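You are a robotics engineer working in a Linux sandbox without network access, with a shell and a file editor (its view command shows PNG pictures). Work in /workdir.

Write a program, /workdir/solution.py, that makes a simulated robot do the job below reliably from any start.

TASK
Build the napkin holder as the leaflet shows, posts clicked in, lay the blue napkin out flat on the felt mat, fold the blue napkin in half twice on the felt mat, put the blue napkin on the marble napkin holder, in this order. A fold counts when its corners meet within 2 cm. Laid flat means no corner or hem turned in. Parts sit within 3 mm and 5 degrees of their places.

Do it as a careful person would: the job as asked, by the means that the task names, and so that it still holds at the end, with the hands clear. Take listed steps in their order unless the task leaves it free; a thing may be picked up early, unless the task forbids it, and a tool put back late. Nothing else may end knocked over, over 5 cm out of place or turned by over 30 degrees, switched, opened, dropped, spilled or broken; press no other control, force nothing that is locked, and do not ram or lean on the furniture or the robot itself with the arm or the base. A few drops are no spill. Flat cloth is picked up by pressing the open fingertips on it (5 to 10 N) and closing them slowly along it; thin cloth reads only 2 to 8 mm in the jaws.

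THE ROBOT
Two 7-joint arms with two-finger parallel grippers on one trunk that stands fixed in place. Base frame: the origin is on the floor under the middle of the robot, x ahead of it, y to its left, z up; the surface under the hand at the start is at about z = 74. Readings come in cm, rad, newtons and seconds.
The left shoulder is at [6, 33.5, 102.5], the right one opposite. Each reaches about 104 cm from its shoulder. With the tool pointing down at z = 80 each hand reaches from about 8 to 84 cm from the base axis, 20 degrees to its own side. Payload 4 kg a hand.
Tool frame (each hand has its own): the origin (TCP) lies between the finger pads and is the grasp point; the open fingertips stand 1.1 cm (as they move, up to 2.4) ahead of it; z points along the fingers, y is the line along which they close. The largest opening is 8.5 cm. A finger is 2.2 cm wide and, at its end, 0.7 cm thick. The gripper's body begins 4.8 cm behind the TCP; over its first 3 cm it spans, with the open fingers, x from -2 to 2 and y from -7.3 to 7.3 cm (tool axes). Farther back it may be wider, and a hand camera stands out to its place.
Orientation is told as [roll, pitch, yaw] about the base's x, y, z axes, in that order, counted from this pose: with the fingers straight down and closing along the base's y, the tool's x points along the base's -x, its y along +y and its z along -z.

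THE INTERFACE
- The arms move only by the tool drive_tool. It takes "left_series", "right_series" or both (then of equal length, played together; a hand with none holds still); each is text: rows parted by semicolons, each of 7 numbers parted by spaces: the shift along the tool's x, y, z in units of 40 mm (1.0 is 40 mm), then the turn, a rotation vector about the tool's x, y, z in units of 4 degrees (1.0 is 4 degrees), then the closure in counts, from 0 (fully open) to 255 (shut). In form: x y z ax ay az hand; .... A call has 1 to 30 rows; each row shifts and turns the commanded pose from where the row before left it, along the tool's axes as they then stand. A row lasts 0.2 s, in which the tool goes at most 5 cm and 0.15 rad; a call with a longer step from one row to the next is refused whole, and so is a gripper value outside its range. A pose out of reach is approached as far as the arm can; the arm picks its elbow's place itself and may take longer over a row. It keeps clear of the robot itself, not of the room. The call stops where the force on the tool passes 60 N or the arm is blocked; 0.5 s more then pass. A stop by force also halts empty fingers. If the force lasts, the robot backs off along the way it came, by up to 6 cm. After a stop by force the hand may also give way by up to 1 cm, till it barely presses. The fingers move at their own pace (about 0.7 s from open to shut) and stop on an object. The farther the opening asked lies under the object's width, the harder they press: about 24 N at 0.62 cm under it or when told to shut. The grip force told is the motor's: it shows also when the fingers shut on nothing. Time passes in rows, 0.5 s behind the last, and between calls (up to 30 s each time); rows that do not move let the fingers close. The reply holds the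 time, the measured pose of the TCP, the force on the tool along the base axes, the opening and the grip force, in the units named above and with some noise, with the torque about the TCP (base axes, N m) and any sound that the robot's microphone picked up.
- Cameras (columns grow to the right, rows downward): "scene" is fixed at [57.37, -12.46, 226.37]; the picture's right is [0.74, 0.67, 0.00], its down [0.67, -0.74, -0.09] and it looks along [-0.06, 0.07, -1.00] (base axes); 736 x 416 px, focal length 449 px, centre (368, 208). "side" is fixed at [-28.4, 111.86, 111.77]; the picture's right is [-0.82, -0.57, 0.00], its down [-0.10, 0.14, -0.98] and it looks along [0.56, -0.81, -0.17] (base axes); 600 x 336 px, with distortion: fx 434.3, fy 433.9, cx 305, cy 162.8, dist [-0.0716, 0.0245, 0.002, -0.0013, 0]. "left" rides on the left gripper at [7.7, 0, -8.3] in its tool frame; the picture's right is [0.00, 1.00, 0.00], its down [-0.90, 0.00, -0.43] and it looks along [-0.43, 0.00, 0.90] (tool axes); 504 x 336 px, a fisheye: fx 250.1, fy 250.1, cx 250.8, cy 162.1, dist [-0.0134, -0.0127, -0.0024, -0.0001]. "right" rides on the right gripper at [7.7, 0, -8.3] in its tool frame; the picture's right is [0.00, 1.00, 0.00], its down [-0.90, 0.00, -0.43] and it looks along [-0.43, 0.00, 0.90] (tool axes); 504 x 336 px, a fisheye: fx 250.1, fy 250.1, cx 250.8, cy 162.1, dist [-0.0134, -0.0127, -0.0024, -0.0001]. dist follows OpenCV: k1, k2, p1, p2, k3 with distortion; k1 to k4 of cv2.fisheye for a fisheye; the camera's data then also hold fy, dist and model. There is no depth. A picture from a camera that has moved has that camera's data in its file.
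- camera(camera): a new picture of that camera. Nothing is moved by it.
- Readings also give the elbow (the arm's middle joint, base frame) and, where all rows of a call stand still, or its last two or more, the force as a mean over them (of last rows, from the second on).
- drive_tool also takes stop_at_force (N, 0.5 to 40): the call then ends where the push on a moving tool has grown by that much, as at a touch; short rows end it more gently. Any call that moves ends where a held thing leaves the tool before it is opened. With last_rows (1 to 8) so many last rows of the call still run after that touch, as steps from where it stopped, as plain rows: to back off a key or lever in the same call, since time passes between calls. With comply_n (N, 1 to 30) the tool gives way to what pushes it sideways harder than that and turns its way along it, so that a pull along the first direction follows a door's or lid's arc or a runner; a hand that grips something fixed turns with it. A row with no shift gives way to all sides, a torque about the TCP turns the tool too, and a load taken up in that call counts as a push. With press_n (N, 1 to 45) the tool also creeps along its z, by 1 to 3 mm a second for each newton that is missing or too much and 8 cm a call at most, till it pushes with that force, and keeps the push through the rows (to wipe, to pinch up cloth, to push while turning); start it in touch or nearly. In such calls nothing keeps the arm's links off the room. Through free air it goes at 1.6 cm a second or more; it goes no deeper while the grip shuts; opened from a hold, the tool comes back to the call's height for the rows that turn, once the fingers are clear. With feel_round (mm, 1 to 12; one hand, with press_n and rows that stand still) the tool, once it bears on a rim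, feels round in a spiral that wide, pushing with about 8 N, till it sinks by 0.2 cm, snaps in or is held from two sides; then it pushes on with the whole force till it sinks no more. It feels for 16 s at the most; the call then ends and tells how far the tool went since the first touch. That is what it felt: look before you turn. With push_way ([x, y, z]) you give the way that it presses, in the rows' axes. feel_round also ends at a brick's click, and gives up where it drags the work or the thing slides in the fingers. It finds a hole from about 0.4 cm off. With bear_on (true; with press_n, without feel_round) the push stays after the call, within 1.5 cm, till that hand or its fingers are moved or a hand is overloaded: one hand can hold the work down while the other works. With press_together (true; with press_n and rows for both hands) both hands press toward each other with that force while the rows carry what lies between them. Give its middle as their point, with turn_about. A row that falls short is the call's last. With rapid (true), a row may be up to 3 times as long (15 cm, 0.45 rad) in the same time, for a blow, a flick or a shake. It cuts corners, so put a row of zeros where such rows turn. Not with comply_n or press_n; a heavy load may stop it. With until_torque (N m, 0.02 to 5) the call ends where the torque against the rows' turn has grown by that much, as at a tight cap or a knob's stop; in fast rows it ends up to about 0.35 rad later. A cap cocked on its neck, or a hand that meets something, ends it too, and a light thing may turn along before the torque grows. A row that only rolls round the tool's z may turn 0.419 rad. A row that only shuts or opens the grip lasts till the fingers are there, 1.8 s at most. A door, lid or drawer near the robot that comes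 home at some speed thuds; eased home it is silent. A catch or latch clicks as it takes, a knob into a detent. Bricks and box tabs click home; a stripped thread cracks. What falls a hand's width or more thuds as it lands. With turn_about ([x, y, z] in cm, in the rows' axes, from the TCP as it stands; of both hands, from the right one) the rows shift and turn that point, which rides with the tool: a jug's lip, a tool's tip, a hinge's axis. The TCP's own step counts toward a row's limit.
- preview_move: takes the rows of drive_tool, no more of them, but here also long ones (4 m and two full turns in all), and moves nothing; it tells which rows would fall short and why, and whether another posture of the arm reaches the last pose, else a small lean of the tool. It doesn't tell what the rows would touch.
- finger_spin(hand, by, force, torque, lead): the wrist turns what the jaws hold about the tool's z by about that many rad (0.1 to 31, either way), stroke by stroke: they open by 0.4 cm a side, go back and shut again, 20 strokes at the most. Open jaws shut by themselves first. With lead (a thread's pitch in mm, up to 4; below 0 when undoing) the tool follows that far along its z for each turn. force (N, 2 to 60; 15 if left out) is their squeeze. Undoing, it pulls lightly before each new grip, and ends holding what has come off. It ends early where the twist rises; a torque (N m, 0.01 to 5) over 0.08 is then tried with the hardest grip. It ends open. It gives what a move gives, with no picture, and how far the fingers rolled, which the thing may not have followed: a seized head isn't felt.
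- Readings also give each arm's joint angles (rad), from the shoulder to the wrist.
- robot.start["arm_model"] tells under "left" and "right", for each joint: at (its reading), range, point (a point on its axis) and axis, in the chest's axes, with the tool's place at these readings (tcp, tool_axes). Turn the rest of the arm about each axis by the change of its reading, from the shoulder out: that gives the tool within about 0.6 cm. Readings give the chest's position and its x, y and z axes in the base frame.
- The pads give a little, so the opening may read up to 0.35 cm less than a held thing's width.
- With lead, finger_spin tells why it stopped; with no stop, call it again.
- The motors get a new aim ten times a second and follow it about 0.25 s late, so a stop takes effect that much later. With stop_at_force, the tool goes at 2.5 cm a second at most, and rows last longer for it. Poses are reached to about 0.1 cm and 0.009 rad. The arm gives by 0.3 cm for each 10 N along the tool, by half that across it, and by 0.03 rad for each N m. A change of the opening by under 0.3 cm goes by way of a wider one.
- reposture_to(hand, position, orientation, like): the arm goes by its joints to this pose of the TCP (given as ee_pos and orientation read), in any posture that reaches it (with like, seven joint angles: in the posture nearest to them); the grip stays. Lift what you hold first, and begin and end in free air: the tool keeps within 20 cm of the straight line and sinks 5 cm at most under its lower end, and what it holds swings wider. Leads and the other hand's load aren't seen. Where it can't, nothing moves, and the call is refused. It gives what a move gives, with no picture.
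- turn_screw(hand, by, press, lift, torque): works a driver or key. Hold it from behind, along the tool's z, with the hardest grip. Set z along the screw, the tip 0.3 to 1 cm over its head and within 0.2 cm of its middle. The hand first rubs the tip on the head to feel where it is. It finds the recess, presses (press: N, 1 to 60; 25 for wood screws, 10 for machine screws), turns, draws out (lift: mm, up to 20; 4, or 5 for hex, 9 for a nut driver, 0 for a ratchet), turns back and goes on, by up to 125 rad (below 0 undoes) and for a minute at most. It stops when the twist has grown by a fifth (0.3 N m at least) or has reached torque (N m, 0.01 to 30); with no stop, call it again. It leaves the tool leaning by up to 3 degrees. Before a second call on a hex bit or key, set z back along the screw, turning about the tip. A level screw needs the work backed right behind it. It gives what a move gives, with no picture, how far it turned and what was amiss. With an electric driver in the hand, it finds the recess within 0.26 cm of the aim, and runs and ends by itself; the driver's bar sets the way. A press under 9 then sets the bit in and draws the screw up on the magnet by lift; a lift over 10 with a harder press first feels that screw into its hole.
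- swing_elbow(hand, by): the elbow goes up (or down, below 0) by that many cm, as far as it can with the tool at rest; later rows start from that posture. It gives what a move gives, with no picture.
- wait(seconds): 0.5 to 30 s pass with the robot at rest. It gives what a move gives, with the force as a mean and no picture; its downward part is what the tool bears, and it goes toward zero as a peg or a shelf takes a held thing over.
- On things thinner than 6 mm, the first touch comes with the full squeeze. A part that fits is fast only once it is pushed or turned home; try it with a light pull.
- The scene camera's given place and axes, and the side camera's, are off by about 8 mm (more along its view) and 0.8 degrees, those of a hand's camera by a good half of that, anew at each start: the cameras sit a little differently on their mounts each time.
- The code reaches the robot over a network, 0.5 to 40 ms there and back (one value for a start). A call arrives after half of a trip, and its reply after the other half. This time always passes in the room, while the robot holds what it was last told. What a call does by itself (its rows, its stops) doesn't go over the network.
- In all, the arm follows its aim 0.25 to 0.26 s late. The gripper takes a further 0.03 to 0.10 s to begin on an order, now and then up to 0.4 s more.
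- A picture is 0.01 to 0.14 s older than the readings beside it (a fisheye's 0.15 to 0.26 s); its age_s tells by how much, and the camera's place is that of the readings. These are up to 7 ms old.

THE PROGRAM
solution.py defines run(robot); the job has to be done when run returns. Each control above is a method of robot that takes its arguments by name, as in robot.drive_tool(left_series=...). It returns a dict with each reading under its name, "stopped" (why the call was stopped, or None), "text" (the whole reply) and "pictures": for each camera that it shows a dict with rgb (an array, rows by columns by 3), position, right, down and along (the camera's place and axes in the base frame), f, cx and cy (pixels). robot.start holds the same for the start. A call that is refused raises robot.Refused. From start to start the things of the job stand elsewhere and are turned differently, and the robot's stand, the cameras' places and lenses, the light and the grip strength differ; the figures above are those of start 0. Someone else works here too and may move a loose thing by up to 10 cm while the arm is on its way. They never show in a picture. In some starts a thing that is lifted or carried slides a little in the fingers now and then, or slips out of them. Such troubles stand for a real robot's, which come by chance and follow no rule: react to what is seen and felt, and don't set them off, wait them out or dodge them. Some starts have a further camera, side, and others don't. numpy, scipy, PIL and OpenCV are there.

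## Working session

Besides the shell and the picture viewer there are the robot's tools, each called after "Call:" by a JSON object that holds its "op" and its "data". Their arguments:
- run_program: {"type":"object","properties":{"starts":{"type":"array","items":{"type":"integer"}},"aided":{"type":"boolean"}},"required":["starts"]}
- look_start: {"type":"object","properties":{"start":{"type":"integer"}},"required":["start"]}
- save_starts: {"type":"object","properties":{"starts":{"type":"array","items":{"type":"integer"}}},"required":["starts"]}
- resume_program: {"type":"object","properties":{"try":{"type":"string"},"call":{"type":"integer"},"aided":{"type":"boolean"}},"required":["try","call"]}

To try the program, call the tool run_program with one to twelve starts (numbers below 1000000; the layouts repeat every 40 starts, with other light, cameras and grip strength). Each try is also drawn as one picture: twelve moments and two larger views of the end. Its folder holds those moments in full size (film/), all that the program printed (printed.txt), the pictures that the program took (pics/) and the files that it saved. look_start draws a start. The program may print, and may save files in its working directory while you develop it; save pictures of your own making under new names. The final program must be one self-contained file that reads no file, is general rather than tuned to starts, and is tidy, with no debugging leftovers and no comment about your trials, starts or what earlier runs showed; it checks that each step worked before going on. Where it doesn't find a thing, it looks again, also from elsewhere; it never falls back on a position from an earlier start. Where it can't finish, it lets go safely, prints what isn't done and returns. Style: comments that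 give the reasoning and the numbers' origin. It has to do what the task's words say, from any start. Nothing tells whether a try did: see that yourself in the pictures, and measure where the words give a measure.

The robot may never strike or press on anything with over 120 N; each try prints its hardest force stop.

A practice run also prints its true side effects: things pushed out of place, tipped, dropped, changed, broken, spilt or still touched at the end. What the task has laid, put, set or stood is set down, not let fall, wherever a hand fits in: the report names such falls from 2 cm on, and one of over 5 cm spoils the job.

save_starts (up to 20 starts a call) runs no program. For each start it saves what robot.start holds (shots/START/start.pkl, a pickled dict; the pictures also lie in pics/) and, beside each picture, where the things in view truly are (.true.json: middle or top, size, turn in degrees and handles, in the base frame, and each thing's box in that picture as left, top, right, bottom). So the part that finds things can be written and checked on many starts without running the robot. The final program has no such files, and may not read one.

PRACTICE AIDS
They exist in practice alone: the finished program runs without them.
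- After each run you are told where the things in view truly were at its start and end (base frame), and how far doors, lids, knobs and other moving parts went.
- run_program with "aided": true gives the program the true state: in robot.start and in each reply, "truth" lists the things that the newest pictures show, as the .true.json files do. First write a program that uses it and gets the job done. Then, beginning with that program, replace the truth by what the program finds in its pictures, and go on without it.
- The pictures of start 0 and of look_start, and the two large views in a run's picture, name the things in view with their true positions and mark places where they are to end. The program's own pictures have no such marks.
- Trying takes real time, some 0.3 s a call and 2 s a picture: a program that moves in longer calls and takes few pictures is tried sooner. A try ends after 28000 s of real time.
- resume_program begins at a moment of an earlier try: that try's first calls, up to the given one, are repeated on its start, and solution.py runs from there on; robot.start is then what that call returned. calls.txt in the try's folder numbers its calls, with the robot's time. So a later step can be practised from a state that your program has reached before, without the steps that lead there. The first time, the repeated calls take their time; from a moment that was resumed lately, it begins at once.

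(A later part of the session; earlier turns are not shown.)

```bash
cd /workdir && cat src/35_parts.py src/40_work.py
```

```text
# ---------------------------------------------------------------------------------------------
# Finding the mat and the brass parts. Their sizes are measured from close pictures.
# ---------------------------------------------------------------------------------------------

MAT_HALF = np.array([20.8, 21.3])
MARBLE_Z, MARBLE_HALF = 75.5, 13.0
SOCKET_Z, SOCKET_OFF = 76.8, 11.7  # a socket's rim, and its offset from the marble's middle
POST_HALF = 3.75
POST_IN_BLOCK_Z, POST_SEATED_Z, RAIL_SEATED_Z = 78.35, 79.5, 82.3  # heights of the parts' middles
# (place along the axis, radius): the pin that clicks in, the shaft, the collar, the rail's pin
POST_PROFILE = (((-3.75, 0.22), (-2.7, 0.44)), ((-2.73, 0.63), (-1.0, 0.53)), ((-1.0, 0.53), (2.2, 0.53)),
                ((2.22, 0.72), (2.35, 0.72)), ((2.35, 0.34), (3.5, 0.34), (3.75, 0.15)))
CIRCLE = np.array([way(angle) for angle in np.arange(16) * math.pi / 8])


def turned_part(middle, axis, profile):
    """A lathe part as convex bodies, each given by points on its rims."""
    across = unit(np.cross(axis, UP if abs(axis[2]) < 0.7 else (1.0, 0.0, 0.0)))
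    circle = CIRCLE @ np.array([across, np.cross(axis, across)])
    return [np.concatenate([middle + axis * s + circle * radius for s, radius in body]) for body in profile]


def socket_shape(xy):
    return turned_part(at(xy, 0), UP, [((MARBLE_Z, 0.9), (SOCKET_Z, 0.9))])


def post_shape(middle, axis=UP):
    return turned_part(middle, axis, POST_PROFILE)


def head_shape(middle):
    """The upper end of a standing post. The shaft is left out: it mirrors what lies round it."""
    return turned_part(middle, UP, POST_PROFILE[3:])


def rail_shape(middle, along):
    normal = unit(UP - along * along[2])
    ends = [middle + along * SOCKET_OFF * side for side in (-1, 1)]
    eyes = [turned_part(end, normal, [((-0.5, 0.85), (0.5, 0.85))])[0] for end in ends]
    corners = np.array([np.cross(normal, along) * a + normal * b for a in (-0.4, 0.4) for b in (-0.4, 0.4)])
    stops = [middle + along * s for s in np.linspace(-11, 11, 9)]  # in pieces, as the fisheye bends it
    return eyes + [np.concatenate([a + corners, b + corners]) for a, b in zip(stops, stops[1:])]


def eye_shape(middle, along):
    """The far end of a level rail: a ring, in eight pieces, and 3 cm of the bar."""
    across = np.cross(UP, along)
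    ring = np.r_[CIRCLE, CIRCLE] @ np.array([along, across])
    parts = [[spoke * radius for spoke in ring[k:k + 3] for radius in (0.45, 0.85)] for k in range(0, 16, 2)]
    parts.append([across * side - along * back for side in (-0.4, 0.4) for back in (0.7, 3.7)])
    return [np.array([middle + point + UP * up for point in part for up in (-0.5, 0.5)]) for part in parts]


def agreement(view, bodies, usable=None):
    """How well the outline of these bodies matches an outline of brass in the view: 1 at best."""
    outlines = [view.project(body) for body in bodies]
    pixels, size = np.concatenate(outlines), np.array(view.clear.shape[::-1])
    low, high = np.clip(pixels.min(0) - 9, 0, size).astype(int), np.clip(pixels.max(0) + 10, 0, size).astype(int)
    if min(high - low) < 6:
        return 0.0
    mask = np.zeros((high - low)[::-1] * 3, np.uint8)
    for outline in outlines:
        cv2.fillConvexPoly(mask, cv2.convexHull(np.round((outline - low) * 48 + 16).astype(np.int32)), 255, shift=4)
    mask = cv2.resize(mask, None, fx=1 / 3, fy=1 / 3, interpolation=cv2.INTER_AREA) / np.float32(255)
    window = np.s_[low[1]:high[1], low[0]:high[0]]
    mask = cv2.GaussianBlur(mask, (0, 0), 0.9)  # as soft as the picture
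    edges = mask - cv2.GaussianBlur(mask, (0, 0), 3.2)
    seen = edges * (view.clear if usable is None else usable)[window]
    return float((seen * view.brass[window]).sum() / max((seen * mask).sum(), 0.4 * (edges * mask).sum(), 1.0))


def best_fit(score, guess, steps):
    """The values near a guess that give the highest score, and that score."""
    guess, steps = np.array(guess, float), np.array(steps, float)
    start = np.vstack([np.zeros(len(guess)), np.eye(len(guess))])
    fit = minimize(lambda v: -score(guess + v * steps), start[0], method="Nelder-Mead",
                   options={"initial_simplex": start, "xatol": 0.03, "fatol": 1e-3, "maxfev": 70 * len(guess)})
    return guess + fit.x * steps, -float(fit.fun)


def brass_from_above(views, grid, z):
    """Brass on the level z. What several views see must show in all of them, which drops other levels."""
    flats = [view.flatten(view.brass, grid, z) for view in views]
    least = np.min([np.where(known, flat, 2) for flat, known in flats], axis=0)
    return np.where(least > 1, 0, least).astype(np.float32)


def spots(grid, image, sigma, count, least):
    """The middles of the strongest round spots."""
    score = (grid.blur(image, sigma) - grid.blur(image, 2.5 * sigma)) * 2
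    cells = np.argwhere((score == ndimage.maximum_filter(score, int(3 * sigma / grid.step) | 1)) & (score > least))
    return [grid.place(cell) for cell in sorted(cells, key=lambda cell: -score[tuple(cell)])[:count]]


def bars(grid, image, length, width, count, least):
    """The middles and headings of the strongest straight strips of this size."""
    half = int((length / 2 + 2.5) / grid.step)
    cells = (np.indices((2 * half + 1,) * 2).transpose(1, 2, 0) - half) * grid.step
    angles, scores = np.arange(0, math.pi, 0.7 * width / length), []
    for angle in angles:
        along, across = np.abs(cells @ way(angle)), np.abs(cells @ left_of(way(angle)))
        inside = (along < length / 2) & (across < width / 2)
        ends = (along > length / 2 + 0.3) & (along < length / 2 + 2.3) & (across < width / 2)
        flanks = (along < length / 2) & (across > width / 2 + 0.5) & (across < width / 2 + 1.3)
        kernel = inside / inside.sum() - 0.7 * flanks / flanks.sum() - 0.1 * ends / ends.sum()
        scores.append(cv2.filter2D(image, -1, kernel.astype(np.float32), borderType=cv2.BORDER_CONSTANT))
    score, angle_of, found = np.max(scores, axis=0), np.argmax(scores, axis=0), []
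    while len(found) < count and score.max() > least:
        cell = np.unravel_index(np.argmax(score), score.shape)
        found.append(Frame(grid.place(cell), angles[angle_of[cell]]))
        local = np.abs(found[-1].local(grid.points()))
        score[(local[..., 0] < length) & (local[..., 1] < 1.5)] = 0
    return found


def find_mat(view):
    """The felt: a speckled grey rectangle on smooth brown wood. None if it doesn't show."""
    grid = Grid(view.origin, 60, 0.25)
    colour, known = view.flatten(view.rgb, grid, MAT_Z)
    red, green, blue = grid.blur(colour, 0.2).transpose(2, 0, 1)
    grey = np.clip(1.6 - 8 * np.abs(red - blue) / (red + blue + 10), 0, 1)
    # The window's glare makes the wood grey too, but not speckled. Medians keep edges from counting.
    fine = np.abs(colour.mean(2) - grid.blur(colour.mean(2), 0.6)) / (green + 10)
    speckle = cv2.medianBlur(np.clip(fine * 2000, 0, 255).astype(np.uint8), 9).astype(np.float32)
    below = np.linalg.norm(grid.points() - view.origin[:2], axis=2) < 15
    felt = grey * np.clip(speckle / (np.percentile(speckle[below & known], 60) + 1) * 3 - 0.7, 0, 1)
    felt = np.where(known, felt - 0.5, 0)
    inner, sides = np.linspace(-0.9, 0.9, 19), CIRCLE[::4]
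    edge = np.array([(side + left_of(side) * s) * MAT_HALF for side in sides for s in inner])
    normal = np.repeat(sides, len(inner), axis=0)
    area = np.array([(a, b) for a in inner[::3] for b in inner[::3]]) * MAT_HALF

    def score(places, yaw, band):
        axes = np.array([way(yaw), left_of(way(yaw))])
        inside, outside, middle = (grid.sample(felt, places[..., None, :] + points @ axes).mean(-1)
                                   for points in (edge - normal * band, edge + normal * band, area))
        return inside - outside + middle

    places, yaws = Grid(view.origin, 25, 1.0).points().reshape(-1, 2), np.arange(-5, 6) * 4 * DEG
    scores = np.array([score(places, yaw, 1.3) for yaw in yaws])
    k, cell = np.unravel_index(scores.argmax(), scores.shape)
    (x, y, yaw), _ = best_fit(lambda v: score(v[:2], v[2], 0.3) + score(v[:2], v[2], 0.7),
                              (*places[cell], yaws[k]), (0.7, 0.7, 0.03))
    return Frame((x, y), yaw) if scores.max() > 0.7 else None


def find_socket(view, near, reach):
    grid = Grid(near, reach + 3, 0.1)
    for spot in spots(grid, brass_from_above([view], grid, SOCKET_Z - 0.6), 0.6, 3, 0.3):
        xy, score = best_fit(lambda v: agreement(view, socket_shape(v)), spot, (0.15, 0.15))
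        if score > 0.5 and norm(xy - near) < reach:
            return xy
    return None


def find_holder(view):
    """The marble base from the square of its sockets, three of which must show."""
    grid = Grid(view.origin, 50, 0.2)
    places = np.array(spots(grid, brass_from_above([view], grid, SOCKET_Z - 0.6), 0.6, 60, 0.3))
    pale, known = view.flatten(view.rgb.min(2), grid, MARBLE_Z)
    corners = np.array([(1, 1), (1, -1), (-1, -1), (-1, 1)]) * SOCKET_OFF
    squares = []
    for a in places:
        for b in places:
            if abs(norm(b - a) - 2 * SOCKET_OFF) < 1.5:
                frame = Frame((a + b + left_of(b - a)) / 2, wrap(heading(b - a), math.pi / 2))
                gaps = np.linalg.norm(frame.local(places)[:, None] - corners, axis=2)
                seen = gaps.min(0) < 1.6
                inner = [frame.place(*corner * share) for corner in corners for share in (0.2, 0.5, 0.8)]
                if seen.sum() >= 3 and np.median(grid.sample(pale, inner)) > 1.1 * np.median(pale[known]):
                    squares.append((np.minimum(gaps.min(0), 2.5).sum(), frame, places[gaps.argmin(0)][seen], corners[seen]))
    if not squares:
        return None
    _, frame, found, ideal = min(squares, key=lambda square: square[0])
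    fit = least_squares(lambda v: (Frame(v, v[2]).local(found) - ideal).ravel(), (*frame.middle, frame.yaw),
                        loss="soft_l1", f_scale=0.2)
    return Frame(fit.x, fit.x[2])


def find_standing_posts(views, near, reach, z):
    """The posts that stand with their middles at the height z within reach of a place."""
    grid, posts = Grid(near, reach + 3, 0.1), []
    for spot in spots(grid, brass_from_above(views, grid, z + 2.5), 0.5, 12, 0.25):
        xy, score = best_fit(lambda v: min(agreement(view, head_shape(at(v, z))) for view in views), spot, (0.15, 0.15))
        if score > 0.4 and norm(xy - near) < reach and all(norm(xy - other) > 1.5 for other in posts):
            posts.append(xy)
    return posts


def find_seated_post(view, near, reach):
    """From above, a post's head runs together with its socket, so both are fitted as one."""
    def score(xy):
        return agreement(view, socket_shape(xy) + post_shape(at(xy, POST_SEATED_Z)))

    fits = [best_fit(score, xy, (0.2, 0.2)) for xy in [near] + find_standing_posts([view], near, reach, POST_SEATED_Z)]
    xy, value = max(fits, key=lambda fit: fit[1])
    return xy if value > 0.5 and norm(xy - near) < reach else None


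def find_rails(view, near, reach, z):
    """The level rails whose middles are at the height z within reach of a place."""
    grid, rails = Grid(near, reach + 14, 0.25), []
    for bar in bars(grid, brass_from_above([view], grid, z), 25.0, 1.0, 3, 0.35):
        (x, y, yaw), score = best_fit(lambda v: agreement(view, rail_shape(at(v, z), at(way(v[2]), 0))),
                                      (*bar.middle, bar.yaw), (0.2, 0.2, 0.015))
        if score > 0.5 and norm((x, y) - near) < reach and all(norm((x, y) - rail.middle) > 1 for rail in rails):
            rails.append(Frame((x, y), yaw))
    return rails


def find_railed_holder(view, near):
    """The marble base from two rails that lie side by side at the height of their seats."""
    for a, b in itertools.combinations(find_rails(view, near, 26, RAIL_SEATED_Z), 2):
        ahead, left = a.local(b.middle)
        if abs(ahead) < 0.8 and abs(abs(left) - 2 * SOCKET_OFF) < 0.6 and abs(wrap(a.yaw - b.yaw, math.pi)) < 2 * DEG:
            return Frame((a.middle + b.middle) / 2, wrap(a.yaw + wrap(b.yaw - a.yaw, math.pi) / 2, math.pi))
    return None


def find_leaning_rails(views, near, reach):
    """Rails at any height and slope, from two views: each as its middle and its direction."""
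    def along(v):
        return at(way(v[3]) * math.cos(v[4]), math.sin(v[4]))

    def score(v):
        return np.mean([agreement(view, rail_shape(v[:3], along(v))) for view in views])

    grid, guesses, rails = Grid(near, reach + 14, 0.25), [], []
    for z in np.arange(76.0, 84.6, 0.7):
        for bar in bars(grid, brass_from_above(views[:1], grid, z), 23.0, 1.0, 2, 0.3):
            guesses += [np.array([*bar.middle, z, bar.yaw, slope]) for slope in np.arange(-16, 17, 4) * DEG]
    guesses.sort(key=score, reverse=True)
    for _ in range(3):
        if guesses:
            v, value = best_fit(score, guesses[0], (0.4, 0.4, 0.4, 0.03, 0.04))
            guesses = [guess for guess in guesses[1:] if norm(guess[:2] - v[:2]) > 5]
            if value > 0.5 and norm(v[:2] - near) < reach:
                rails.append((v[:3], along(v)))
    return rails


def find_lying_posts(views, near, reach, z):
    """Posts that lie on the level z, each as a frame that is headed from its foot to its head."""
    grid, posts = Grid(near, reach + 5, 0.15), []
    for bar in bars(grid, brass_from_above(views, grid, z + 0.7), 7.0, 1.2, 4, 0.3):
        def score(v):
            return np.mean([agreement(view, post_shape(at(v, z + 0.7), at(way(v[2]), 0))) for view in views])

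        (x, y, yaw), value = max((best_fit(score, (*bar.middle, bar.yaw + half), (0.25, 0.25, 0.05))
                                  for half in (0, math.pi)), key=lambda fit: fit[1])
        if value > 0.5 and norm((x, y) - near) < reach:
            posts.append((value, Frame((x, y), yaw)))
    return posts


def find_post_in_hand(view, middle, axis):
    """A held post's middle and axis in the tool's axes, from where they were when it was gripped.

    The pads keep it in their plane, but in that plane it may have slid, and then it swings easily.
    The camera lies in that plane too, so small swings hardly show, and count as doubtful.
    """
    position, axes = view.pose
    everywhere = np.ones_like(view.clear)
    across = np.cross((0.0, 1.0, 0.0), axis)

    def place(v):
        return middle + axis * v[0] + across * v[1] + (0, v[2], 0), turn((0, v[3], 0)) @ axis

    def score(v):
        new_middle, new_axis = place(v)
        doubt = 0.02 * min(math.hypot(v[1] / 0.4, v[3] / (3 * DEG)), 3) + 0.1 * abs(v[2])
        return agreement(view, post_shape(position + axes @ new_middle, axes @ new_axis), everywhere) - doubt

    def best(slides, shifts, swings):
        guesses = sorted(itertools.product(slides, shifts, [0], swings), key=score)[-3:]
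        return max((best_fit(score, guess, (0.2, 0.15, 0.05, 0.03)) for guess in guesses), key=lambda fit: fit[1])

    values, value = best(np.arange(-3.2, 1.7, 0.4), (-0.4, 0, 0.4), [0])
    if abs(values[0]) > 0.7 or value < 0.5:
        swung = best(np.arange(-3.5, 1.6, 0.5), np.arange(-1.5, 1.6, 0.5), np.arange(-90, 91, 15) * DEG)
        values, value = max((values, value), swung, key=lambda fit: fit[1])
    return place(values) if value > 0.4 else None


def find_eye(view, near, along):
    """The middle of a held rail's eye, on the level of the place where it should be. None if it isn't near there."""
    def score(xy):
        return agreement(view, eye_shape(at(xy, near[2]), along))

    guess = max((near[:2] + along[:2] * slide for slide in np.arange(-1.5, 1.6, 0.25)), key=score)
    xy, value = best_fit(score, guess, (0.1, 0.1))
    return at(xy, near[2]) if value > 0.5 else None

# ---------------------------------------------------------------------------------------------
# Looking
# ---------------------------------------------------------------------------------------------

SIDE = {"left": 1, "right": -1}
PARKED = {"left": np.array([38.0, 44.0, 106.0]), "right": np.array([30.0, -34.0, 104.0])}
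SWIVEL = {"left": 0.0, "right": 0.25}  # the third joint with the elbow up; the right one keeps off the wall
SIGHT = unit([-0.27, 0.0, 0.96])  # in the tool's axes: the middle of what the fingers leave free


class Bench:
    """The arms and their cameras, and what is known of the table."""

    def __init__(self, robot):
        self.robot, self.arms = robot, Arms(robot)
        self.mount = {hand: np.zeros(6) for hand in HANDS}
        self.balance = {hand: np.ones(3) for hand in HANDS}
        self.mat = self.holder = None

    def look(self, hand):
        """A picture with the arm at rest; it is up to 0.26 s old and the arm as much behind its aim."""
        self.arms.wait(0.5)
        note('LOOK', sys._getframe(1).f_code.co_name.replace('look_at', sys._getframe(2).f_code.co_name), self.robot.n + 1)  # DEV
        picture = self.robot.camera(camera=hand)["pictures"][hand]
        return View(picture, self.arms.pose(hand), self.arms.opening(hand), self.mount[hand], self.balance[hand])

    def trouble(self, hand, position, axes):
        """The arm's strain, plus how far its wrist would come into the strip before the wall."""
        wrist = position - HAND_LENGTH * axes[:, 2]
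        limit = self.mat.middle[1] - 46 if self.mat else -40
        return strain(hand, position, axes) + 3 * max(0, limit - wrist[1])

    def look_at(self, hand, point, z, side, lean=0.0, grip=None):
        """Look at a point with the TCP at the height z, leaning more where the arm's range asks for it."""
        poses = []
        for away, extra in itertools.product((0, 15, 30), (0, 10, -10, 20, -20, 30)):
            axes = tilt(tool(side, lean + extra * DEG), way(outward(hand, point)), away * DEG)
            camera, sight = axes @ CAMERA_IN_TOOL, axes @ SIGHT
            poses.append((at(point - camera - sight * (point[2] - z - camera[2]) / sight[2], z), axes))
        self.arms.go(hand, *min(poses, key=lambda pose: self.trouble(hand, *pose)), grip)
        return self.look(hand)

    def above(self, hand, z):
        """The place over the hand at a height, drawn toward the shoulder where the arm is too short for it."""
        position, axes = self.arms.aim[hand]
        short = max(0.0, arm_shape(hand, at(position, z), axes)[0] - 71)
        return at(position[:2] - way(outward(hand, position)) * short * 1.2, z)

    def rise(self, hand, z):
        if self.arms.aim[hand][0][2] < z - 0.1:
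            self.arms.go(hand, self.above(hand, z), speed=15)

    def park(self, hand):
        """Take a hand out of the way. Moves near the shoulder let the elbow wander, so it is set up again."""
        self.rise(hand, 92)
        self.arms.straighten(hand, SWIVEL[hand], 0.5)
        self.arms.go(hand, PARKED[hand], tool(0), 0)

    def get_ready(self):
        """Bring both arms into the elbow-up posture that the moves are planned for."""
        arms = self.arms
        homes = {"left": np.array([45.0, 24.0, 106.0]), "right": np.array([45.0, -14.0, 106.0])}
        arms.move({hand: (home, turn(UP * (outward(hand, home) - outward(hand, arms.position(hand))))
                          @ arms.pose(hand)[1], 0) for hand, home in homes.items()})
        arms.move({hand: (home, tool(0, 20 * DEG)) for hand, home in homes.items()})
        for hand in HANDS:
            arms.straighten(hand, SWIVEL[hand])
        self.park("left")

    def survey(self):
        """Find the mat, true the right camera on it, and find the mat again and the marble base."""
        for x, y, z in ((54, -5, 114), (60, -15, 112), (48, 5, 112), (54, -5, 100)):
            view = self.look_at("right", at((x, y), MAT_Z), z, 0, 10 * DEG)
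            self.mat = find_mat(view.rebalanced(felt_balance([view], (x, y))))
            if self.mat:
                break
        else:
            raise Failed("the felt mat was not found")
        self.true_camera("right")
        view = self.look_at("right", at(self.mat.place(3, 0), MAT_Z), 117, self.mat.yaw, 20 * DEG)
        self.mat = find_mat(view) or self.mat
        note('MAT', self.mat.middle, self.mat.yaw / DEG, truth('felt mat', 'top'))  # DEV
        self.find_base()

    def true_camera(self, hand):
        for shift in ((0, 0), (-5, 4), (-5, -4)):
            middle = at(self.mat.place(*shift), MAT_Z)
            views = [self.look_at(hand, middle, z, -SIDE[hand] * side * DEG, lean * DEG)
                     for side, z, lean in ((-60, 96, 0), (0, 86, 20), (70, 86, 0), (140, 92, 10))]
            self.balance[hand] = felt_balance(views, middle)
            self.mount[hand], misfit = calibrate([view.rebalanced(self.balance[hand]) for view in views], middle)
            note('CAL', hand, self.mount[hand][:3], self.mount[hand][3:] / DEG, misfit * 100)  # DEV
            self.robot.keep[hand] = (self.mount[hand], self.balance[hand])  # DEV
            if misfit < 0.04:
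                return

    def find_base(self):
        """Look for the marble base where it was last seen, then beside the mat.

        Once the rails are on, they hide the sockets and show the place themselves.
        """
        places = [self.holder.middle] if self.holder else []
        places += [self.mat.place(0, -33), self.mat.place(-8, -40), self.mat.place(6, -25), self.mat.place(0, 0)]
        self.rise("right", 92)
        for place in places:
            view = self.look_at("right", at(place, MARBLE_Z), 104, 0, 10 * DEG, 0)
            holder = find_railed_holder(view, place) or find_holder(view)
            if holder:
                self.holder = holder
                note('HOLDER', holder.middle, holder.yaw / DEG, truth('marble napkin holder', 'top'))  # DEV
                return
        raise Failed("the marble base was not found")

    def floor(self, xy):
        """The height of what a thing at this place lies on."""
        if np.all(np.abs(self.holder.local(xy)) < MARBLE_HALF):
            return MARBLE_Z
        return MAT_Z if np.all(np.abs(self.mat.local(xy)) < MAT_HALF) else TABLE_Z
```

```bash
cd /workdir && cat src/25_cloth_motion.py src/80_run.py dev/spy.py dev/m2.py dev/m1.py dev/n.sh; cat dev/ld.py dev/t_hand.py
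```

```text
def tilt(axes, toward, angle):
    """The same tool with its fingers leaning by a further angle toward a level direction."""
    return turn(-at(left_of(toward), 0) * angle) @ axes


def easy(hand, position, side):
    """Tool axes for `side`, leaning from or toward the shoulder as little as the arm's range allows."""
    options = [tool(side, lean * DEG, outward(hand, position)) for lean in sorted(range(-30, 91, 5), key=abs)]
    return min(options, key=lambda axes: strain(hand, *tips(position, axes)))


def level(hand, position, side):
    """The same with the closing line kept level, as both fingertips must bear on flat cloth."""
    options = [tool(side, lean * DEG) for lean in sorted(range(-35, 36, 5), key=abs)]
    return min(options, key=lambda axes: strain(hand, *tips(position, axes)))


def tips(position, axes, *grip):
    """The goal that puts the shut fingertips at a position."""
    return (position - 2.45 * axes[:, 2], axes, *grip)


# ---------------------------------------------------------------------------------------------
# The job
# ---------------------------------------------------------------------------------------------

STEPS = ("build the holder", "lay the napkin flat", "fold it once", "fold it twice", "put it on the holder")


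class Job:
    def __init__(self, robot):
        self.bench, self.done = Bench(robot), 0  # how many of the steps stand done
        self.builder = self.cloth = None

    def work(self):
        bench = self.bench
        bench.get_ready()
        bench.survey()
        self.builder = Builder(bench)
        self.builder.build()
        note('BUILT', bench.robot.n, bench.arms.state['clock'])  # DEV
        bench.find_base()
        bench.park("right")
        bench.true_camera("left")
        for _ in range(5):
            self.done = 1
            if self.handle_napkin():
                return
            self.cloth.let_go()
            if self.done == 4:
                self.cloth.fetch_back()
        raise Failed("the napkin did not keep its folds")

    def handle_napkin(self):
        """One go at the napkin. Each step looks at what it did; after a miss, all starts from laying it flat."""
        self.cloth = Spreader(self.bench)
        outline = self.cloth.spread()
        note('FLAT', self.bench.robot.n, self.bench.arms.state['clock'])  # DEV
        self.done, self.cloth = 2, Folder(self.bench)
        for step in (self.cloth.first_fold, self.cloth.second_fold, self.cloth.put_on_holder):
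            outline = step(outline)
            if not outline:
                return False
            self.done += 1
        return True

    def stand_back(self):
        """Put down whatever is still held, and take the hands away."""
        if self.cloth:
            self.cloth.let_go()
        elif self.builder and self.builder.holds(0.5):
            self.bench.rise("right", 92)
            self.builder.lay_aside()
        for hand in HANDS:
            self.bench.park(hand)


def run(robot):
    job = Job(robot)
    for part in (job.work, job.stand_back):
        try:
            part()
        except (Failed, robot.Refused) as trouble:
            print("Stopped:", trouble)
    print("Not done: " + ", ".join(STEPS[job.done:]) if job.done < len(STEPS) else "All steps are done.")

# ---- development only ----
import time, pickle, json, sys
real_run=run; LIMIT=1e9
class TimeUp(BaseException): pass
class Spy:
    def __init__(s, robot):
        s.r=robot; s.start=robot.start; s.Refused=robot.Refused; s.f=open('log.txt','w'); s.n=0; s.pics=[]; s.keep={}; s.truth=robot.start.get('truth'); s.t0=time.time(); s.state=robot.start
        global SPY; SPY=s
    def note(s,*a):
        s.f.write('## '+' '.join(str(np.round(x,2).tolist()) if isinstance(x,np.ndarray) else ('%.2f'%x if isinstance(x,float) else str(x)) for x in a)+'\n'); s.f.flush()
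    def __getattr__(s, name):
        fn=getattr(s.r,name)
        def call(**kw):
            t=time.time(); s.n+=1
            try: r=fn(**kw)
            except s.Refused as e:
                s.note('REFUSED',name,e); raise
            if 'truth' in r: s.truth=r['truth']
            if name=='camera':
                p=dict(r['pictures'][kw['camera']]); p.pop('rgb')
                s.pics.append(dict(n=s.n,cam=kw['camera'],pic=p,state={k:v for k,v in s.state.items() if k not in('pictures','text','truth','arm_model')},truth=r.get('truth'),keep=dict(s.keep),rgb=cv2.imencode('.png',r['pictures'][kw['camera']]['rgb'])[1]))
                nap=[t for t in r.get('truth',[]) if t['name']=='blue napkin']
                s.f.write('%d pic#%d %s %s\n'%(s.n,len(s.pics)-1,kw['camera'],(nap[0]['own_corners'],nap[0]['lies_open']) if nap else ''))
            elif 'clock' in r:
                s.state=r
                hs=[h for h in HANDS if h+'_series' in kw or kw.get('hand')==h] or HANDS
                o={k:v for k,v in kw.items() if 'series' not in k and k not in('hand','position','orientation','like')}
                extra=[l for l in r['text'].split('\n') if not l.startswith(('clock','left_','right_','chest','left joints','right joints'))]
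                s.f.write('%d %.1f (%.0f) %s %s'%(s.n,r['clock'],time.time()-s.t0,name[:5],o or ''))
                for h in hs:
                    q=r[h+'_joint angles']
                    s.f.write(' | %s %s %s F%s o%.2f/%.0f e%.0f,%.0f q%.1f,%.1f,%.1f,%.1f'%(h[0].upper(),r[h+'_ee_pos'],np.round(np.degrees(r[h+'_orientation']),1).tolist(),r[h+'_ft_force'],r[h+'_opening'],r[h+'_grasp_force'],r[h+'_elbow'][1],r[h+'_elbow'][2],q[2],q[4],q[5],q[6]))
                s.f.write(' '+' / '.join(extra).replace('the force on the tool changed by as much as was asked','FORCE').split('; the commanded')[0][:170]+'\n')
            s.f.flush()
            if r.get('clock',0)>LIMIT: raise TimeUp()
            return r
        return call
    def things(s,name): return [t for t in s.truth if t['name']==name]
    def done(s):
        pickle.dump(s.pics,open('pics.pkl','wb'))
def note(*a): SPY.note(*a)
def run(robot):
    s=Spy(robot)
    try: main(s)
    except TimeUp: s.note('TIMEUP'); print('time up')
    except Exception:
        import traceback; s.note(traceback.format_exc()); print(traceback.format_exc()[-600:])
    finally: s.done()

def truth(name,key='centre',near=None):
    T=[t[key] for t in (SPY.truth or []) if t['name']==name]
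    if near is not None and T: T=min(T,key=lambda c:norm(np.array(c[:2])-near[:2]))
    return 'T%s'%T

def napkin():
    T=[t for t in (SPY.truth or []) if t['name']=='blue napkin']
    return 'T%s %s'%(np.round(T[0]['own_corners'],1).tolist(),T[0]['lies_open']) if T else 'T-'

def _nap():
    T=[t for t in (SPY.truth or []) if t['name']=='blue napkin']
    return np.array(T[0]['own_corners']) if T else None
def corner_off(xy):
    C=_nap()
    return 'T-' if C is None else 'off%s'%np.sort(np.linalg.norm(C[:,:2]-xy[:2],axis=1))[:2].round(1).tolist()
def fold_gaps():
    C=_nap()
    if C is None: return 'T-'
    return 'gaps%s'%sorted(round(norm(a-b),1) for a,b in itertools.combinations(C,2))
DETAIL=0
def gaps_now(pics=0):
    if not DETAIL: return ''
    if pics:
        for h in HANDS: SPY.camera(camera=h)
    SPY.camera(camera='scene')
    return napkin()+' '+fold_gaps()

LIMIT=950; DETAIL=1
def main(robot): real_run(robot); note('END',robot.n)
def main(robot):
    b=Bench(robot); b.get_ready(); b.survey(); Builder(b).build()
    b.find_base(); note('DONE',truth('brass rail'),truth('brass post'))
#!/bin/bash
# n.sh RUN STARTS(comma list or all) [grep] [width]: the notes of runs
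cd /workdir; if [ "$2" = all ]; then D=$(ls -d runs/$1_start* | sort -V); else D=$(for s in ${2//,/ }; do echo runs/$1_start$s; done); fi
for d in $D; do echo "== $d"; grep -E "^## |leant|blocked|out of reach|left the tool|pop|thud|Error|Failed" $d/log.txt | grep -v -e LOOK | sed -E 's/^([0-9]+ [0-9.]+).*q[-0-9.,]+/\1/; s/^## //' | grep -E "${3:-.}" | cut -c1-${4:-120}; done
import pickle,cv2,glob,sys,numpy as np
sys.path.insert(0,'/workdir/dev')
from mont import mont
def load(d):
    P=pickle.load(open(d+'/pics.pkl','rb'))
    for p in P:
        p['rgb']=cv2.imdecode(p['rgb'],1); p['pic']['rgb']=p['rgb']
    return P
def show(d,ns,out='tmp/a.png',cols=3,scale=1,crop=None):
    P=load(d); ims=[]
    for p in P:
        if ns is None or p['n'] in ns:
            im=p['rgb'].copy()
            if crop: im=im[crop[1]:crop[3],crop[0]:crop[2]]
            if im.shape[1]>504: im=cv2.resize(im,(504,int(im.shape[0]*504/im.shape[1])),interpolation=cv2.INTER_AREA)
            im=cv2.resize(im,None,fx=scale,fy=scale,interpolation=cv2.INTER_CUBIC if scale>=1 else cv2.INTER_AREA)
            cv2.putText(im,'%d %s'%(p['n'],p['cam']),(4,14),0,0.5,(255,255,0),1); ims.append(im)
    mont(ims,out,cols)
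def tags(d):
    T={}
    for l in open(d+'/log.txt'):
        if l.startswith('## LOOK'):
            w=l.split(); T[int(w[-1])]='_'.join(w[2:-1])
    return T
def tagged(d):
    T=tags(d); P=load(d)
    for p in P: p['tag']=T.get(p['n'],'')
    return P
def sheet(dirs,want,out='tmp/a.png',scale=0.62,cols=None):
    ims=[]
    for d in dirs:
        P=tagged(d)
        for w in want:
            tag,cam,k=(w.split(':')+['',''])[:3]
            Q=[p for p in P if p['tag']==tag and (not cam or p['cam']==cam)]
            im=Q[int(k or 0)]['rgb'].copy() if len(Q)>int(k or 0) else np.zeros((336,504,3),np.uint8)
            if im.shape[1]>504: im=np.ascontiguousarray(im[40:376,116:620]) if im.shape[0]>400 else np.ascontiguousarray(im[:,48:552])
            im=cv2.resize(im,None,fx=scale,fy=scale,interpolation=cv2.INTER_AREA if scale<1 else cv2.INTER_CUBIC)
            cv2.putText(im,d.split('start')[-1]+' '+w,(4,14),0,0.45,(255,255,0),1); ims.append(im)
    mont(ims,out,cols or len(want))
def allpics(d,out='tmp/a.png',cols=4,scale=0.85,skip=('x',),crop=None):
    ims=[]
    for p in tagged(d):
        if p['cam']=='scene' or p['tag'] in skip: continue
        im=p['rgb'] if crop is None else p['rgb'][crop[1]:crop[3],crop[0]:crop[2]]
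        im=cv2.resize(im,None,fx=scale,fy=scale,interpolation=cv2.INTER_AREA if scale<1 else cv2.INTER_CUBIC); cv2.putText(im,'%d %s %s'%(p['n'],p['tag'],p['cam'][0]),(4,14),0,0.45,(255,255,0),1); ims.append(im)
    mont(ims,out,cols)
import sys,time,pickle; sys.path.insert(0,'/workdir')
for f in ('10_head','20_motion','30_vision','35_parts'): exec(open(f'/workdir/src/{f}.py').read())
def mk(p):
    s=p['state'];h=p['cam']; m,b=p['keep'][h]
    return View(p['pic'],(np.array(s[h+'_ee_pos']),Rotation.from_euler('xyz',s[h+'_orientation']).as_matrix()@FINGERS_DOWN),s[h+'_opening'],m,b)
A=pickle.load(open('tmp/asm.pkl','rb'))
def near(p,name):
    tcp=np.array(p['state']['right_ee_pos'])
    return min([t for t in p['truth'] if t['name']==name],key=lambda t:np.linalg.norm(np.array(t['centre'])-tcp))
def r(v,n=2): return None if v is None else np.round(v,n).tolist()
```

```bash
cd /workdir && cat src/30_vision.py; ls -d tries/* 2>/dev/null | tail -15; ls
```

```text
# ---------------------------------------------------------------------------------------------
# Cameras
# ---------------------------------------------------------------------------------------------

CAMERA_IN_TOOL = np.array([7.7, 0.0, -8.3])


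def tip_ahead(opening):
    """How far the fingertips stand ahead of the TCP (felt by touching the table)."""
    return float(np.interp(opening, [0.0, 3.0, 4.5, 6.5, 8.5], [2.45, 2.45, 2.25, 1.8, 1.1]))


class Grid:
    """A level raster over the table: rows run along x, columns along y."""

    def __init__(self, middle, half, step):
        half = np.broadcast_to(half, 2)
        self.low, self.step = np.asarray(middle[:2], float) - half, step
        self.shape = tuple(int(2 * h / step) + 1 for h in half)

    def points(self):
        return self.place(np.indices(self.shape).transpose(1, 2, 0))

    def place(self, cell):
        return self.low + np.asarray(cell) * self.step

    def cell(self, xy):
        return (np.asarray(xy)[..., :2] - self.low) / self.step

    def sample(self, image, xy):
        cell = self.cell(xy)
        return ndimage.map_coordinates(image.astype(np.float32), [cell[..., 0], cell[..., 1]], order=1)

    def blur(self, image, sigma):
        return cv2.GaussianBlur(image.astype(np.float32), (0, 0), sigma / self.step)


class View:
    """One picture of a hand camera, with the geometry that belongs to it."""

    def __init__(self, picture, pose, opening, mount=np.zeros(6), balance=np.ones(3)):
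        self.picture, self.pose, self.opening = picture, pose, opening
        self.rgb = picture["rgb"].astype(np.float32) * np.float32(balance)
        self.focal = np.array([picture["f"], picture.get("fy", picture["f"])])
        self.centre = np.array([picture["cx"], picture["cy"]])
        self.dist = np.array(picture["dist"], float)
        self.remount(mount)
        self.clear = self._clear_pixels()

    def rebalanced(self, balance):
        return View(self.picture, self.pose, self.opening, self.mount, balance)

    def remount(self, mount):
        """Apply the camera's error on its mount: a shift and a turn in the camera's own axes."""
        self.mount = mount
        axes = np.array([self.picture[k] for k in ("right", "down", "along")], float).T
        self.origin = np.array(self.picture["position"], float) + axes @ mount[:3]
        self.axes = axes @ turn(mount[3:])

    def _spread(self, angle):
        k, square = self.dist, angle * angle
        return 1 + square * (k[0] + square * (k[1] + square * (k[2] + square * k[3])))

    def project(self, points):
        local = (np.asarray(points, float) - self.origin) @ self.axes
        side = np.maximum(np.hypot(local[..., 0], local[..., 1]), 1e-9)
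        angle = np.minimum(np.arctan2(side, local[..., 2]), 1.5)
        return local[..., :2] * (angle * self._spread(angle) / side)[..., None] * self.focal + self.centre

    def ray(self, pixels):
        flat = (np.asarray(pixels, float) - self.centre) / self.focal
        radius = np.maximum(np.linalg.norm(flat, axis=-1), 1e-9)
        angle = radius
        for _ in range(6):
            angle = radius / self._spread(angle)
        return np.concatenate([flat * (np.sin(angle) / radius)[..., None], np.cos(angle)[..., None]], -1) @ self.axes.T

    def on_plane(self, pixels, z):
        ray = self.ray(pixels)
        return (self.origin + ray * ((z - self.origin[2]) / ray[..., 2])[..., None])[..., :2]

    def _clear_pixels(self):
        """The pixels inside the lens's circle that the hand's own fingers leave free."""
        clear = np.zeros(self.rgb.shape[:2], np.uint8)
        cv2.circle(clear, tuple(int(c) for c in self.centre), int(0.99 * self.focal[0]), 1, -1)
        gap, tip = self.opening / 2, tip_ahead(self.opening)
        pad = [(1.3, gap - 0.15, tip + 0.2), (1.3, gap + 1.0, tip + 0.2), (1.3, gap + 1.9, tip - 1.8),
               (1.3, gap - 0.15, tip - 4.0), (1.3, gap + 2.1, tip - 4.0)]
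        links = [(1.9, gap - 0.3, tip - 3.4), (1.9, gap + 3.0, tip - 3.2), (2.0, 7.4, tip - 5.0),
                 (2.0, 7.4, -8.5), (2.0, 0.6, -8.5)]
        for part in (pad, links):
            for side in (-1, 1):
                corners = np.array([(x * front, y * side, z) for x, y, z in part for front in (-1, 1)])
                pixels = self.project(self.pose[0] + corners @ self.pose[1].T)
                cv2.fillConvexPoly(clear, cv2.convexHull(np.round(pixels).astype(np.int32)), 0)
        clear[-16:] = 0  # the gripper's body
        return clear

    def flatten(self, image, grid, z):
        """An image of this view as seen from straight above on the level z, and where it is known."""
        points = grid.points()
        pixels = self.project(np.dstack([points, np.full(grid.shape, z)])).astype(np.float32)
        flat = cv2.remap(image, pixels[..., 0], pixels[..., 1], cv2.INTER_LINEAR, borderMode=cv2.BORDER_REPLICATE)
        return flat, cv2.remap(self.clear, pixels[..., 0], pixels[..., 1], cv2.INTER_NEAREST) > 0

    @cached_property
    def brass(self):
        """Yellowness: 1 on brass, lit or not, 0 on grey things and on the red-brown wood."""
        red, green, blue = self.rgb.transpose(2, 0, 1)
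        return np.clip((1.5 * green - blue - 0.5 * red) / (0.1 * (red + green + blue) + 8) - 0.15, 0, 1)

    @cached_property
    def blue(self):
        """Blueness: over 0.5 on the napkin, in its shadows too."""
        red, green, blue = cv2.GaussianBlur(self.rgb, (0, 0), 0.5).transpose(2, 0, 1)
        return np.clip((blue - 0.7 * red - 0.3 * green - 2) / (0.16 * (red + green + blue) + 10), -1, 2)


def peak(score):
    """The highest place of a score map, between its cells, and its value."""
    cell = np.array(np.unravel_index(np.argmax(score), score.shape))
    place = cell.astype(float)
    for axis in (0, 1):
        if 0 < cell[axis] < score.shape[axis] - 1:
            step = np.eye(2, dtype=int)[axis]
            before, here, after = score[tuple(cell - step)], score[tuple(cell)], score[tuple(cell + step)]
            place[axis] += 0.5 * (after - before) / max(2 * here - before - after, 1e-9)
    return place, float(score[tuple(cell)])


def calibrate(views, middle):
    """The camera's error on its mount, from views of the felt with the hand turned and raised.

    The felt's speckle lies on a known level, so a patch must land on the same spot in all views.
    Returns the mount error and the median misfit that is left.
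    """
    grid, mount, patch = Grid(middle, 19.0, 0.1), np.zeros(6), 16
    misfit = math.inf
    for search in (18, 4):
        flats = []
        for view in views:
            view.remount(mount)
            grey, known = view.flatten(view.rgb.mean(2), grid, MAT_Z)
            other = view.flatten(np.maximum(view.brass, view.blue), grid, MAT_Z)[0] > 0.35
            speckle = grid.blur(grey, 0.08) - grid.blur(grey, 0.4)
            flats.append((speckle, ndimage.minimum_filter(known & ~other, 2 * patch + 9, mode="constant")))
        pairs, reach = [], patch + search
        for a in range(len(views)):
            for b in range(a):
                places = []
                for i in range(reach, grid.shape[0] - reach, 20):
                    for j in range(reach, grid.shape[1] - reach, 20):
                        if flats[a][1][i, j] and flats[b][1][i, j]:
                            found, score = peak(cv2.matchTemplate(
                                flats[b][0][i - reach:i + reach + 1, j - reach:j + reach + 1],
                                flats[a][0][i - patch:i + patch + 1, j - patch:j + patch + 1], cv2.TM_CCOEFF_NORMED))
                            if score > 0.45:
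                                places.append([at(grid.place(c), MAT_Z) for c in ((i, j), found + (i, j) - search)])
                if len(places) > 5:
                    places = np.array(places)
                    pairs.append((views[a], views[a].project(places[:, 0]), views[b], views[b].project(places[:, 1])))
        if len(pairs) < 3:
            return np.zeros(6), math.inf

        def gaps(trial):
            for view in views:
                view.remount(trial)
            apart = [one.on_plane(p, MAT_Z) - two.on_plane(q, MAT_Z) for one, p, two, q in pairs]
            return np.r_[np.concatenate(apart).ravel(), trial / np.repeat([0.5, 0.01], 3) * 0.03]

        fit = least_squares(gaps, mount, loss="soft_l1", f_scale=0.04, x_scale=np.repeat([1.0, 0.03], 3))
        mount, misfit = fit.x, float(np.median(np.abs(fit.fun)))
    for view in views:
        view.remount(mount)
    return mount, misfit


def felt_balance(views, middle):
    """Gains that make the felt a neutral grey, so that colours mean the same in any light."""
    grid = Grid(middle, 17.0, 0.5)
    colours = []
    for view in views:
        flat, known = view.flatten(view.picture["rgb"], grid, MAT_Z)
        colours.append(flat[known])
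    colour = np.median(np.concatenate(colours), axis=0)
    return colour.mean() / colour

__pycache__
dev
pics
runs
shots
solution.py
src
src_074
start0
tmp
```

```bash
cd /workdir && dev/n.sh 074 1,8,9,10 "INSERT|depth|felt|pushed|left the|thud|ON |LYING|Failed|OVER" 130 | cut -c1-130 | head -150
```

```text
== runs/074_start1
depth 1.08 True
INSERT True T[46.8, -51.7, 79.6]
depth 0.02 False
felt 1.11 True
INSERT True T[46.8, -28.3, 79.6]
depth 1.08 True
INSERT True T[70.2, -28.3, 79.5]
depth 1.10 True
INSERT True T[70.2, -51.7, 79.5]
ON -0.48 T[58.4, -51.7, 82.3]
ON -0.57 T[58.4, -51.7, 82.3]
ON 0.69 T[57.9, -51.7, 83.7]
ON 0.55 T[58.1, -51.4, 83.7]
ON -0.38 T[58.4, -51.7, 82.8]
OVER [] T[[59.5, -14.9, 75.0], [56.7, -2.1, 75.0]]
ON -0.23 T[58.4, -51.7, 82.3]
OVER [([58.55, -51.66, 82.27], [1.0, 0.01, 0.0])] T[[58.4, -51.7, 82.3], [56.7, -2.1, 75.0]]
272 364.7 heard: thud / stopped in row 9 (right hand): the held thing left the tool
OVER [([58.32, -51.52, 82.55], [1.0, 0.04, 0.06])] T[[58.4, -51.7, 82.3], [57.3, -10.5, 75.0]]
OVER [([58.47, -51.63, 82.33], [1.0, 0.01, 0.01])] T[[58.4, -51.7, 82.3], [57.2, -10.5, 75.0]]
ON -0.40 T[58.4, -28.3, 82.3]
ON -0.46 T[58.4, -28.3, 82.5]
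ON 0.55 T[57.9, -28.1, 83.7]
ON 0.67 T[58.1, -27.9, 83.7]
ON 0.50 T[58.0, -28.4, 83.7]
OVER [([58.34, -51.58, 82.46], [1.0, 0.04, 0.05])] T[[58.4, -51.7, 82.3], [59.5, -14.9, 75.0]]
ON -0.52 T[58.4, -28.3, 82.3]
ON -0.59 T[58.4, -28.3, 82.5]
ON 0.47 T[57.8, -28.3, 83.7]
ON 0.28 T[57.8, -27.8, 83.7]
OVER [([58.28, -51.54, 82.55], [1.0, 0.04, 0.06]), ([57.66, -25.63, 75.55], [1.0, 0.02, 0.01]), ([59.09, -51.72, 82.16], [0.99, -0
OVER [([58.37, -51.64, 82.35], [1.0, 0.03, 0.03]), ([57.61, -25.61, 75.55], [1.0, 0.01, 0.03]), ([53.91, -52.01, 81.75], [0.99, 0.
466 642.7 heard: thud / stopped in row 13 (right hand): the held thing left the tool
OVER [([57.47, -25.65, 75.64], [1.0, -0.0, 0.08])] T[[63.3, -13.5, 75.0], [57.9, -25.5, 74.7]]
OVER [([57.45, -25.73, 75.8], [1.0, 0.0, 0.06])] T[[63.3, -13.5, 75.0], [57.9, -25.5, 74.7]]
== runs/074_start8
depth 0.14 False
felt 1.22 True
INSERT True T[36.8, -51.7, 79.5]
78 112.5 stopped in row 3 (right hand): the held thing left the tool
INSERT False T[40.5, -38.6, 76.3]
LYING [(0.91, [40.5, -38.6], 228, 75.5)] T[[36.8, -51.7, 79.5], [40.5, -38.6, 76.3], [67.0, -45.2, 78.3], [66.7, -50.7, 78.3]]
96 138.5 stopped in row 16 (right hand): the held thing left the tool
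LYING [(0.77, [47.0, -41.1], 149, 75.5)] T[[36.8, -51.7, 79.5], [47.1, -41.0, 76.3], [67.0, -45.2, 78.3], [66.7, -50.7, 78.3]]
depth 0.15 False
felt 1.40 True
INSERT True T[36.8, -28.3, 79.5]
depth 0.27 False
felt 1.18 True
INSERT True T[60.2, -28.3, 79.5]
depth 0.71 False
pushed 1.08 False
INSERT False T[60.9, -52.8, 77.9]
depth 0.78 False
pushed 1.03 False
INSERT False T[60.8, -52.7, 77.9]
LYING [(0.87, [53.8, -45.0], 46, 75.5)] T[[36.8, -51.7, 79.5], [36.8, -28.3, 79.5], [60.2, -28.3, 79.5], [54.0, -44.8, 76.3]]
256 346.5 stopped in row 1 (right hand): the held thing left the tool
LYING [(0.88, [46.7, -38.2], 90, 75.5)] T[[36.8, -51.7, 79.5], [36.8, -28.3, 79.5], [60.2, -28.3, 79.5], [46.8, -38.1, 76.3]]
depth 1.24 True
INSERT True T[60.2, -51.7, 79.5]
ON 0.53 T[49.8, -51.6, 83.5]
ON -0.45 T[48.6, -51.7, 82.3]
ON 0.90 T[48.1, -51.7, 83.7]
ON -0.50 T[48.5, -51.6, 82.3]
ON -0.45 T[48.5, -51.8, 82.3]
OVER [] T[[52.6, -2.5, 75.0], [50.5, 8.8, 75.0]]
ON -0.24 T[48.4, -51.7, 82.3]
OVER [([48.26, -51.88, 82.18], [1.0, -0.01, -0.0])] T[[48.5, -51.7, 82.3], [50.5, 8.8, 75.0]]
ON -0.41 T[50.5, -28.2, 82.2]
ON -0.09 T[49.8, -28.1, 83.1]
OVER [([48.25, -51.8, 82.33], [1.0, -0.0, 0.0]), ([50.19, -28.03, 82.52], [1.0, 0.01, 0.03])] T[[48.5, -51.7, 82.3], [49.8, -28.1,
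OVER [([48.21, -51.56, 82.84], [1.0, 0.01, 0.03]), ([49.98, -28.09, 82.7], [1.0, -0.0, 0.07])] T[[48.5, -51.7, 82.3], [49.8, -28.1
ON -0.44 T[48.6, -28.3, 82.3]
ON 0.51 T[48.6, -28.3, 83.4]
ON -0.41 T[48.4, -28.2, 82.8]
ON -0.48 T[48.5, -28.1, 83.0]
ON -0.47 T[48.6, -28.5, 83.0]
OVER [([48.2, -51.76, 82.4], [1.0, 0.01, 0.03]), ([46.25, -51.81, 82.29], [1.0, -0.05, -0.08])] T[[48.5, -51.7, 82.3], [50.3, 8.9,
ON -0.63 T[48.6, -28.2, 82.3]
ON 0.58 T[48.7, -28.2, 83.6]
ON -0.70 T[48.4, -28.3, 82.3]
ON 0.41 T[48.6, -28.1, 83.5]
ON -0.57 T[48.6, -28.3, 82.5]
OVER [] T[[50.0, -14.9, 75.0], [50.3, 8.9, 75.0]]
== runs/074_start9
45 69.2 stopped in row 14 (right hand): the held thing left the tool
INSERT False T[39.9, -56.4, 76.3]
LYING [(0.86, [39.7, -56.5], 196, 75.5), (0.82, [57.3, -28.9], 177, 74.5), (0.84, [40.1, -27.8], -4, 74.5), (0.83, [50.5, -28.5], 
79 114.8 stopped in row 15 (right hand): the held thing left the tool
80 117.2 heard: thud
LYING [(0.82, [57.4, -28.9], 177, 74.5), (0.84, [40.0, -27.8], -3, 74.5), (0.83, [49.4, -28.4], 177, 74.5)] T[[88.6, -68.7, 0.7], 
LYING [(0.82, [57.2, -29.4], 175, 74.5), (0.83, [40.1, -27.9], -6, 74.5), (0.84, [51.0, -28.8], 176, 74.5)] T[[88.6, -68.7, 0.7], 
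LYING [(0.82, [57.2, -29.4], 176, 74.5), (0.84, [40.1, -27.9], -6, 74.5), (0.84, [51.0, -28.8], -5, 74.5)] T[[88.6, -68.7, 0.7], [
LYING [(0.82, [57.3, -29.6], 175, 74.5), (0.84, [40.0, -27.9], 354, 74.5), (0.84, [51.7, -29.0], -6, 74.5)] T[[88.6, -68.7, 0.7], 
== runs/074_start10
depth 0.08 False
felt 1.13 True
INSERT True T[36.8, -51.7, 79.5]
depth 1.13 True
INSERT True T[36.8, -28.3, 79.5]
depth 1.06 True
INSERT True T[60.2, -28.3, 79.5]
depth -0.04 False
felt 1.05 True
INSERT True T[60.2, -51.7, 79.5]
161 219.1 stopped in row 5 (right hand): the held thing left the tool
OVER [] T[[54.6, -15.4, 75.0], [47.3, -2.5, 75.0]]
ON -0.15 T[48.4, -51.7, 82.3]
OVER [([48.61, -51.73, 82.44], [1.0, 0.02, 0.03])] T[[48.5, -51.7, 82.3], [47.3, -2.5, 75.0]]
225 322.4 heard: thud
OVER [([48.08, -25.34, 75.32], [1.0, 0.02, -0.01]), ([48.79, -51.77, 82.36], [1.0, 0.0, -0.01])] T[[48.5, -51.7, 82.3], [48.1, -25
OVER [([48.08, -25.36, 75.3], [1.0, 0.02, -0.01]), ([48.81, -51.77, 82.32], [1.0, 0.01, 0.0])] T[[48.5, -51.7, 82.3], [48.1, -25.1
OVER [([48.05, -25.41, 75.4], [1.0, 0.02, -0.0]), ([48.74, -51.79, 82.37], [1.0, 0.01, 0.01])] T[[48.5, -51.7, 82.3], [48.1, -25.1
OVER [([48.06, -25.37, 75.36], [1.0, 0.02, -0.01]), ([48.69, -51.68, 82.51], [1.0, 0.02, 0.03])] T[[48.5, -51.7, 82.3], [48.1, -25
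OVER [([47.89, -25.33, 75.19], [1.0, 0.01, 0.02]), ([48.73, -51.81, 82.31], [1.0, 0.01, 0.01])] T[[48.5, -51.7, 82.3], [48.1, -25.
OVER [([48.03, -25.34, 75.23], [1.0, 0.02, -0.0]), ([48.74, -51.86, 82.15], [1.0, 0.01, 0.0])] T[[48.5, -51.7, 82.3], [48.1, -25.1
```

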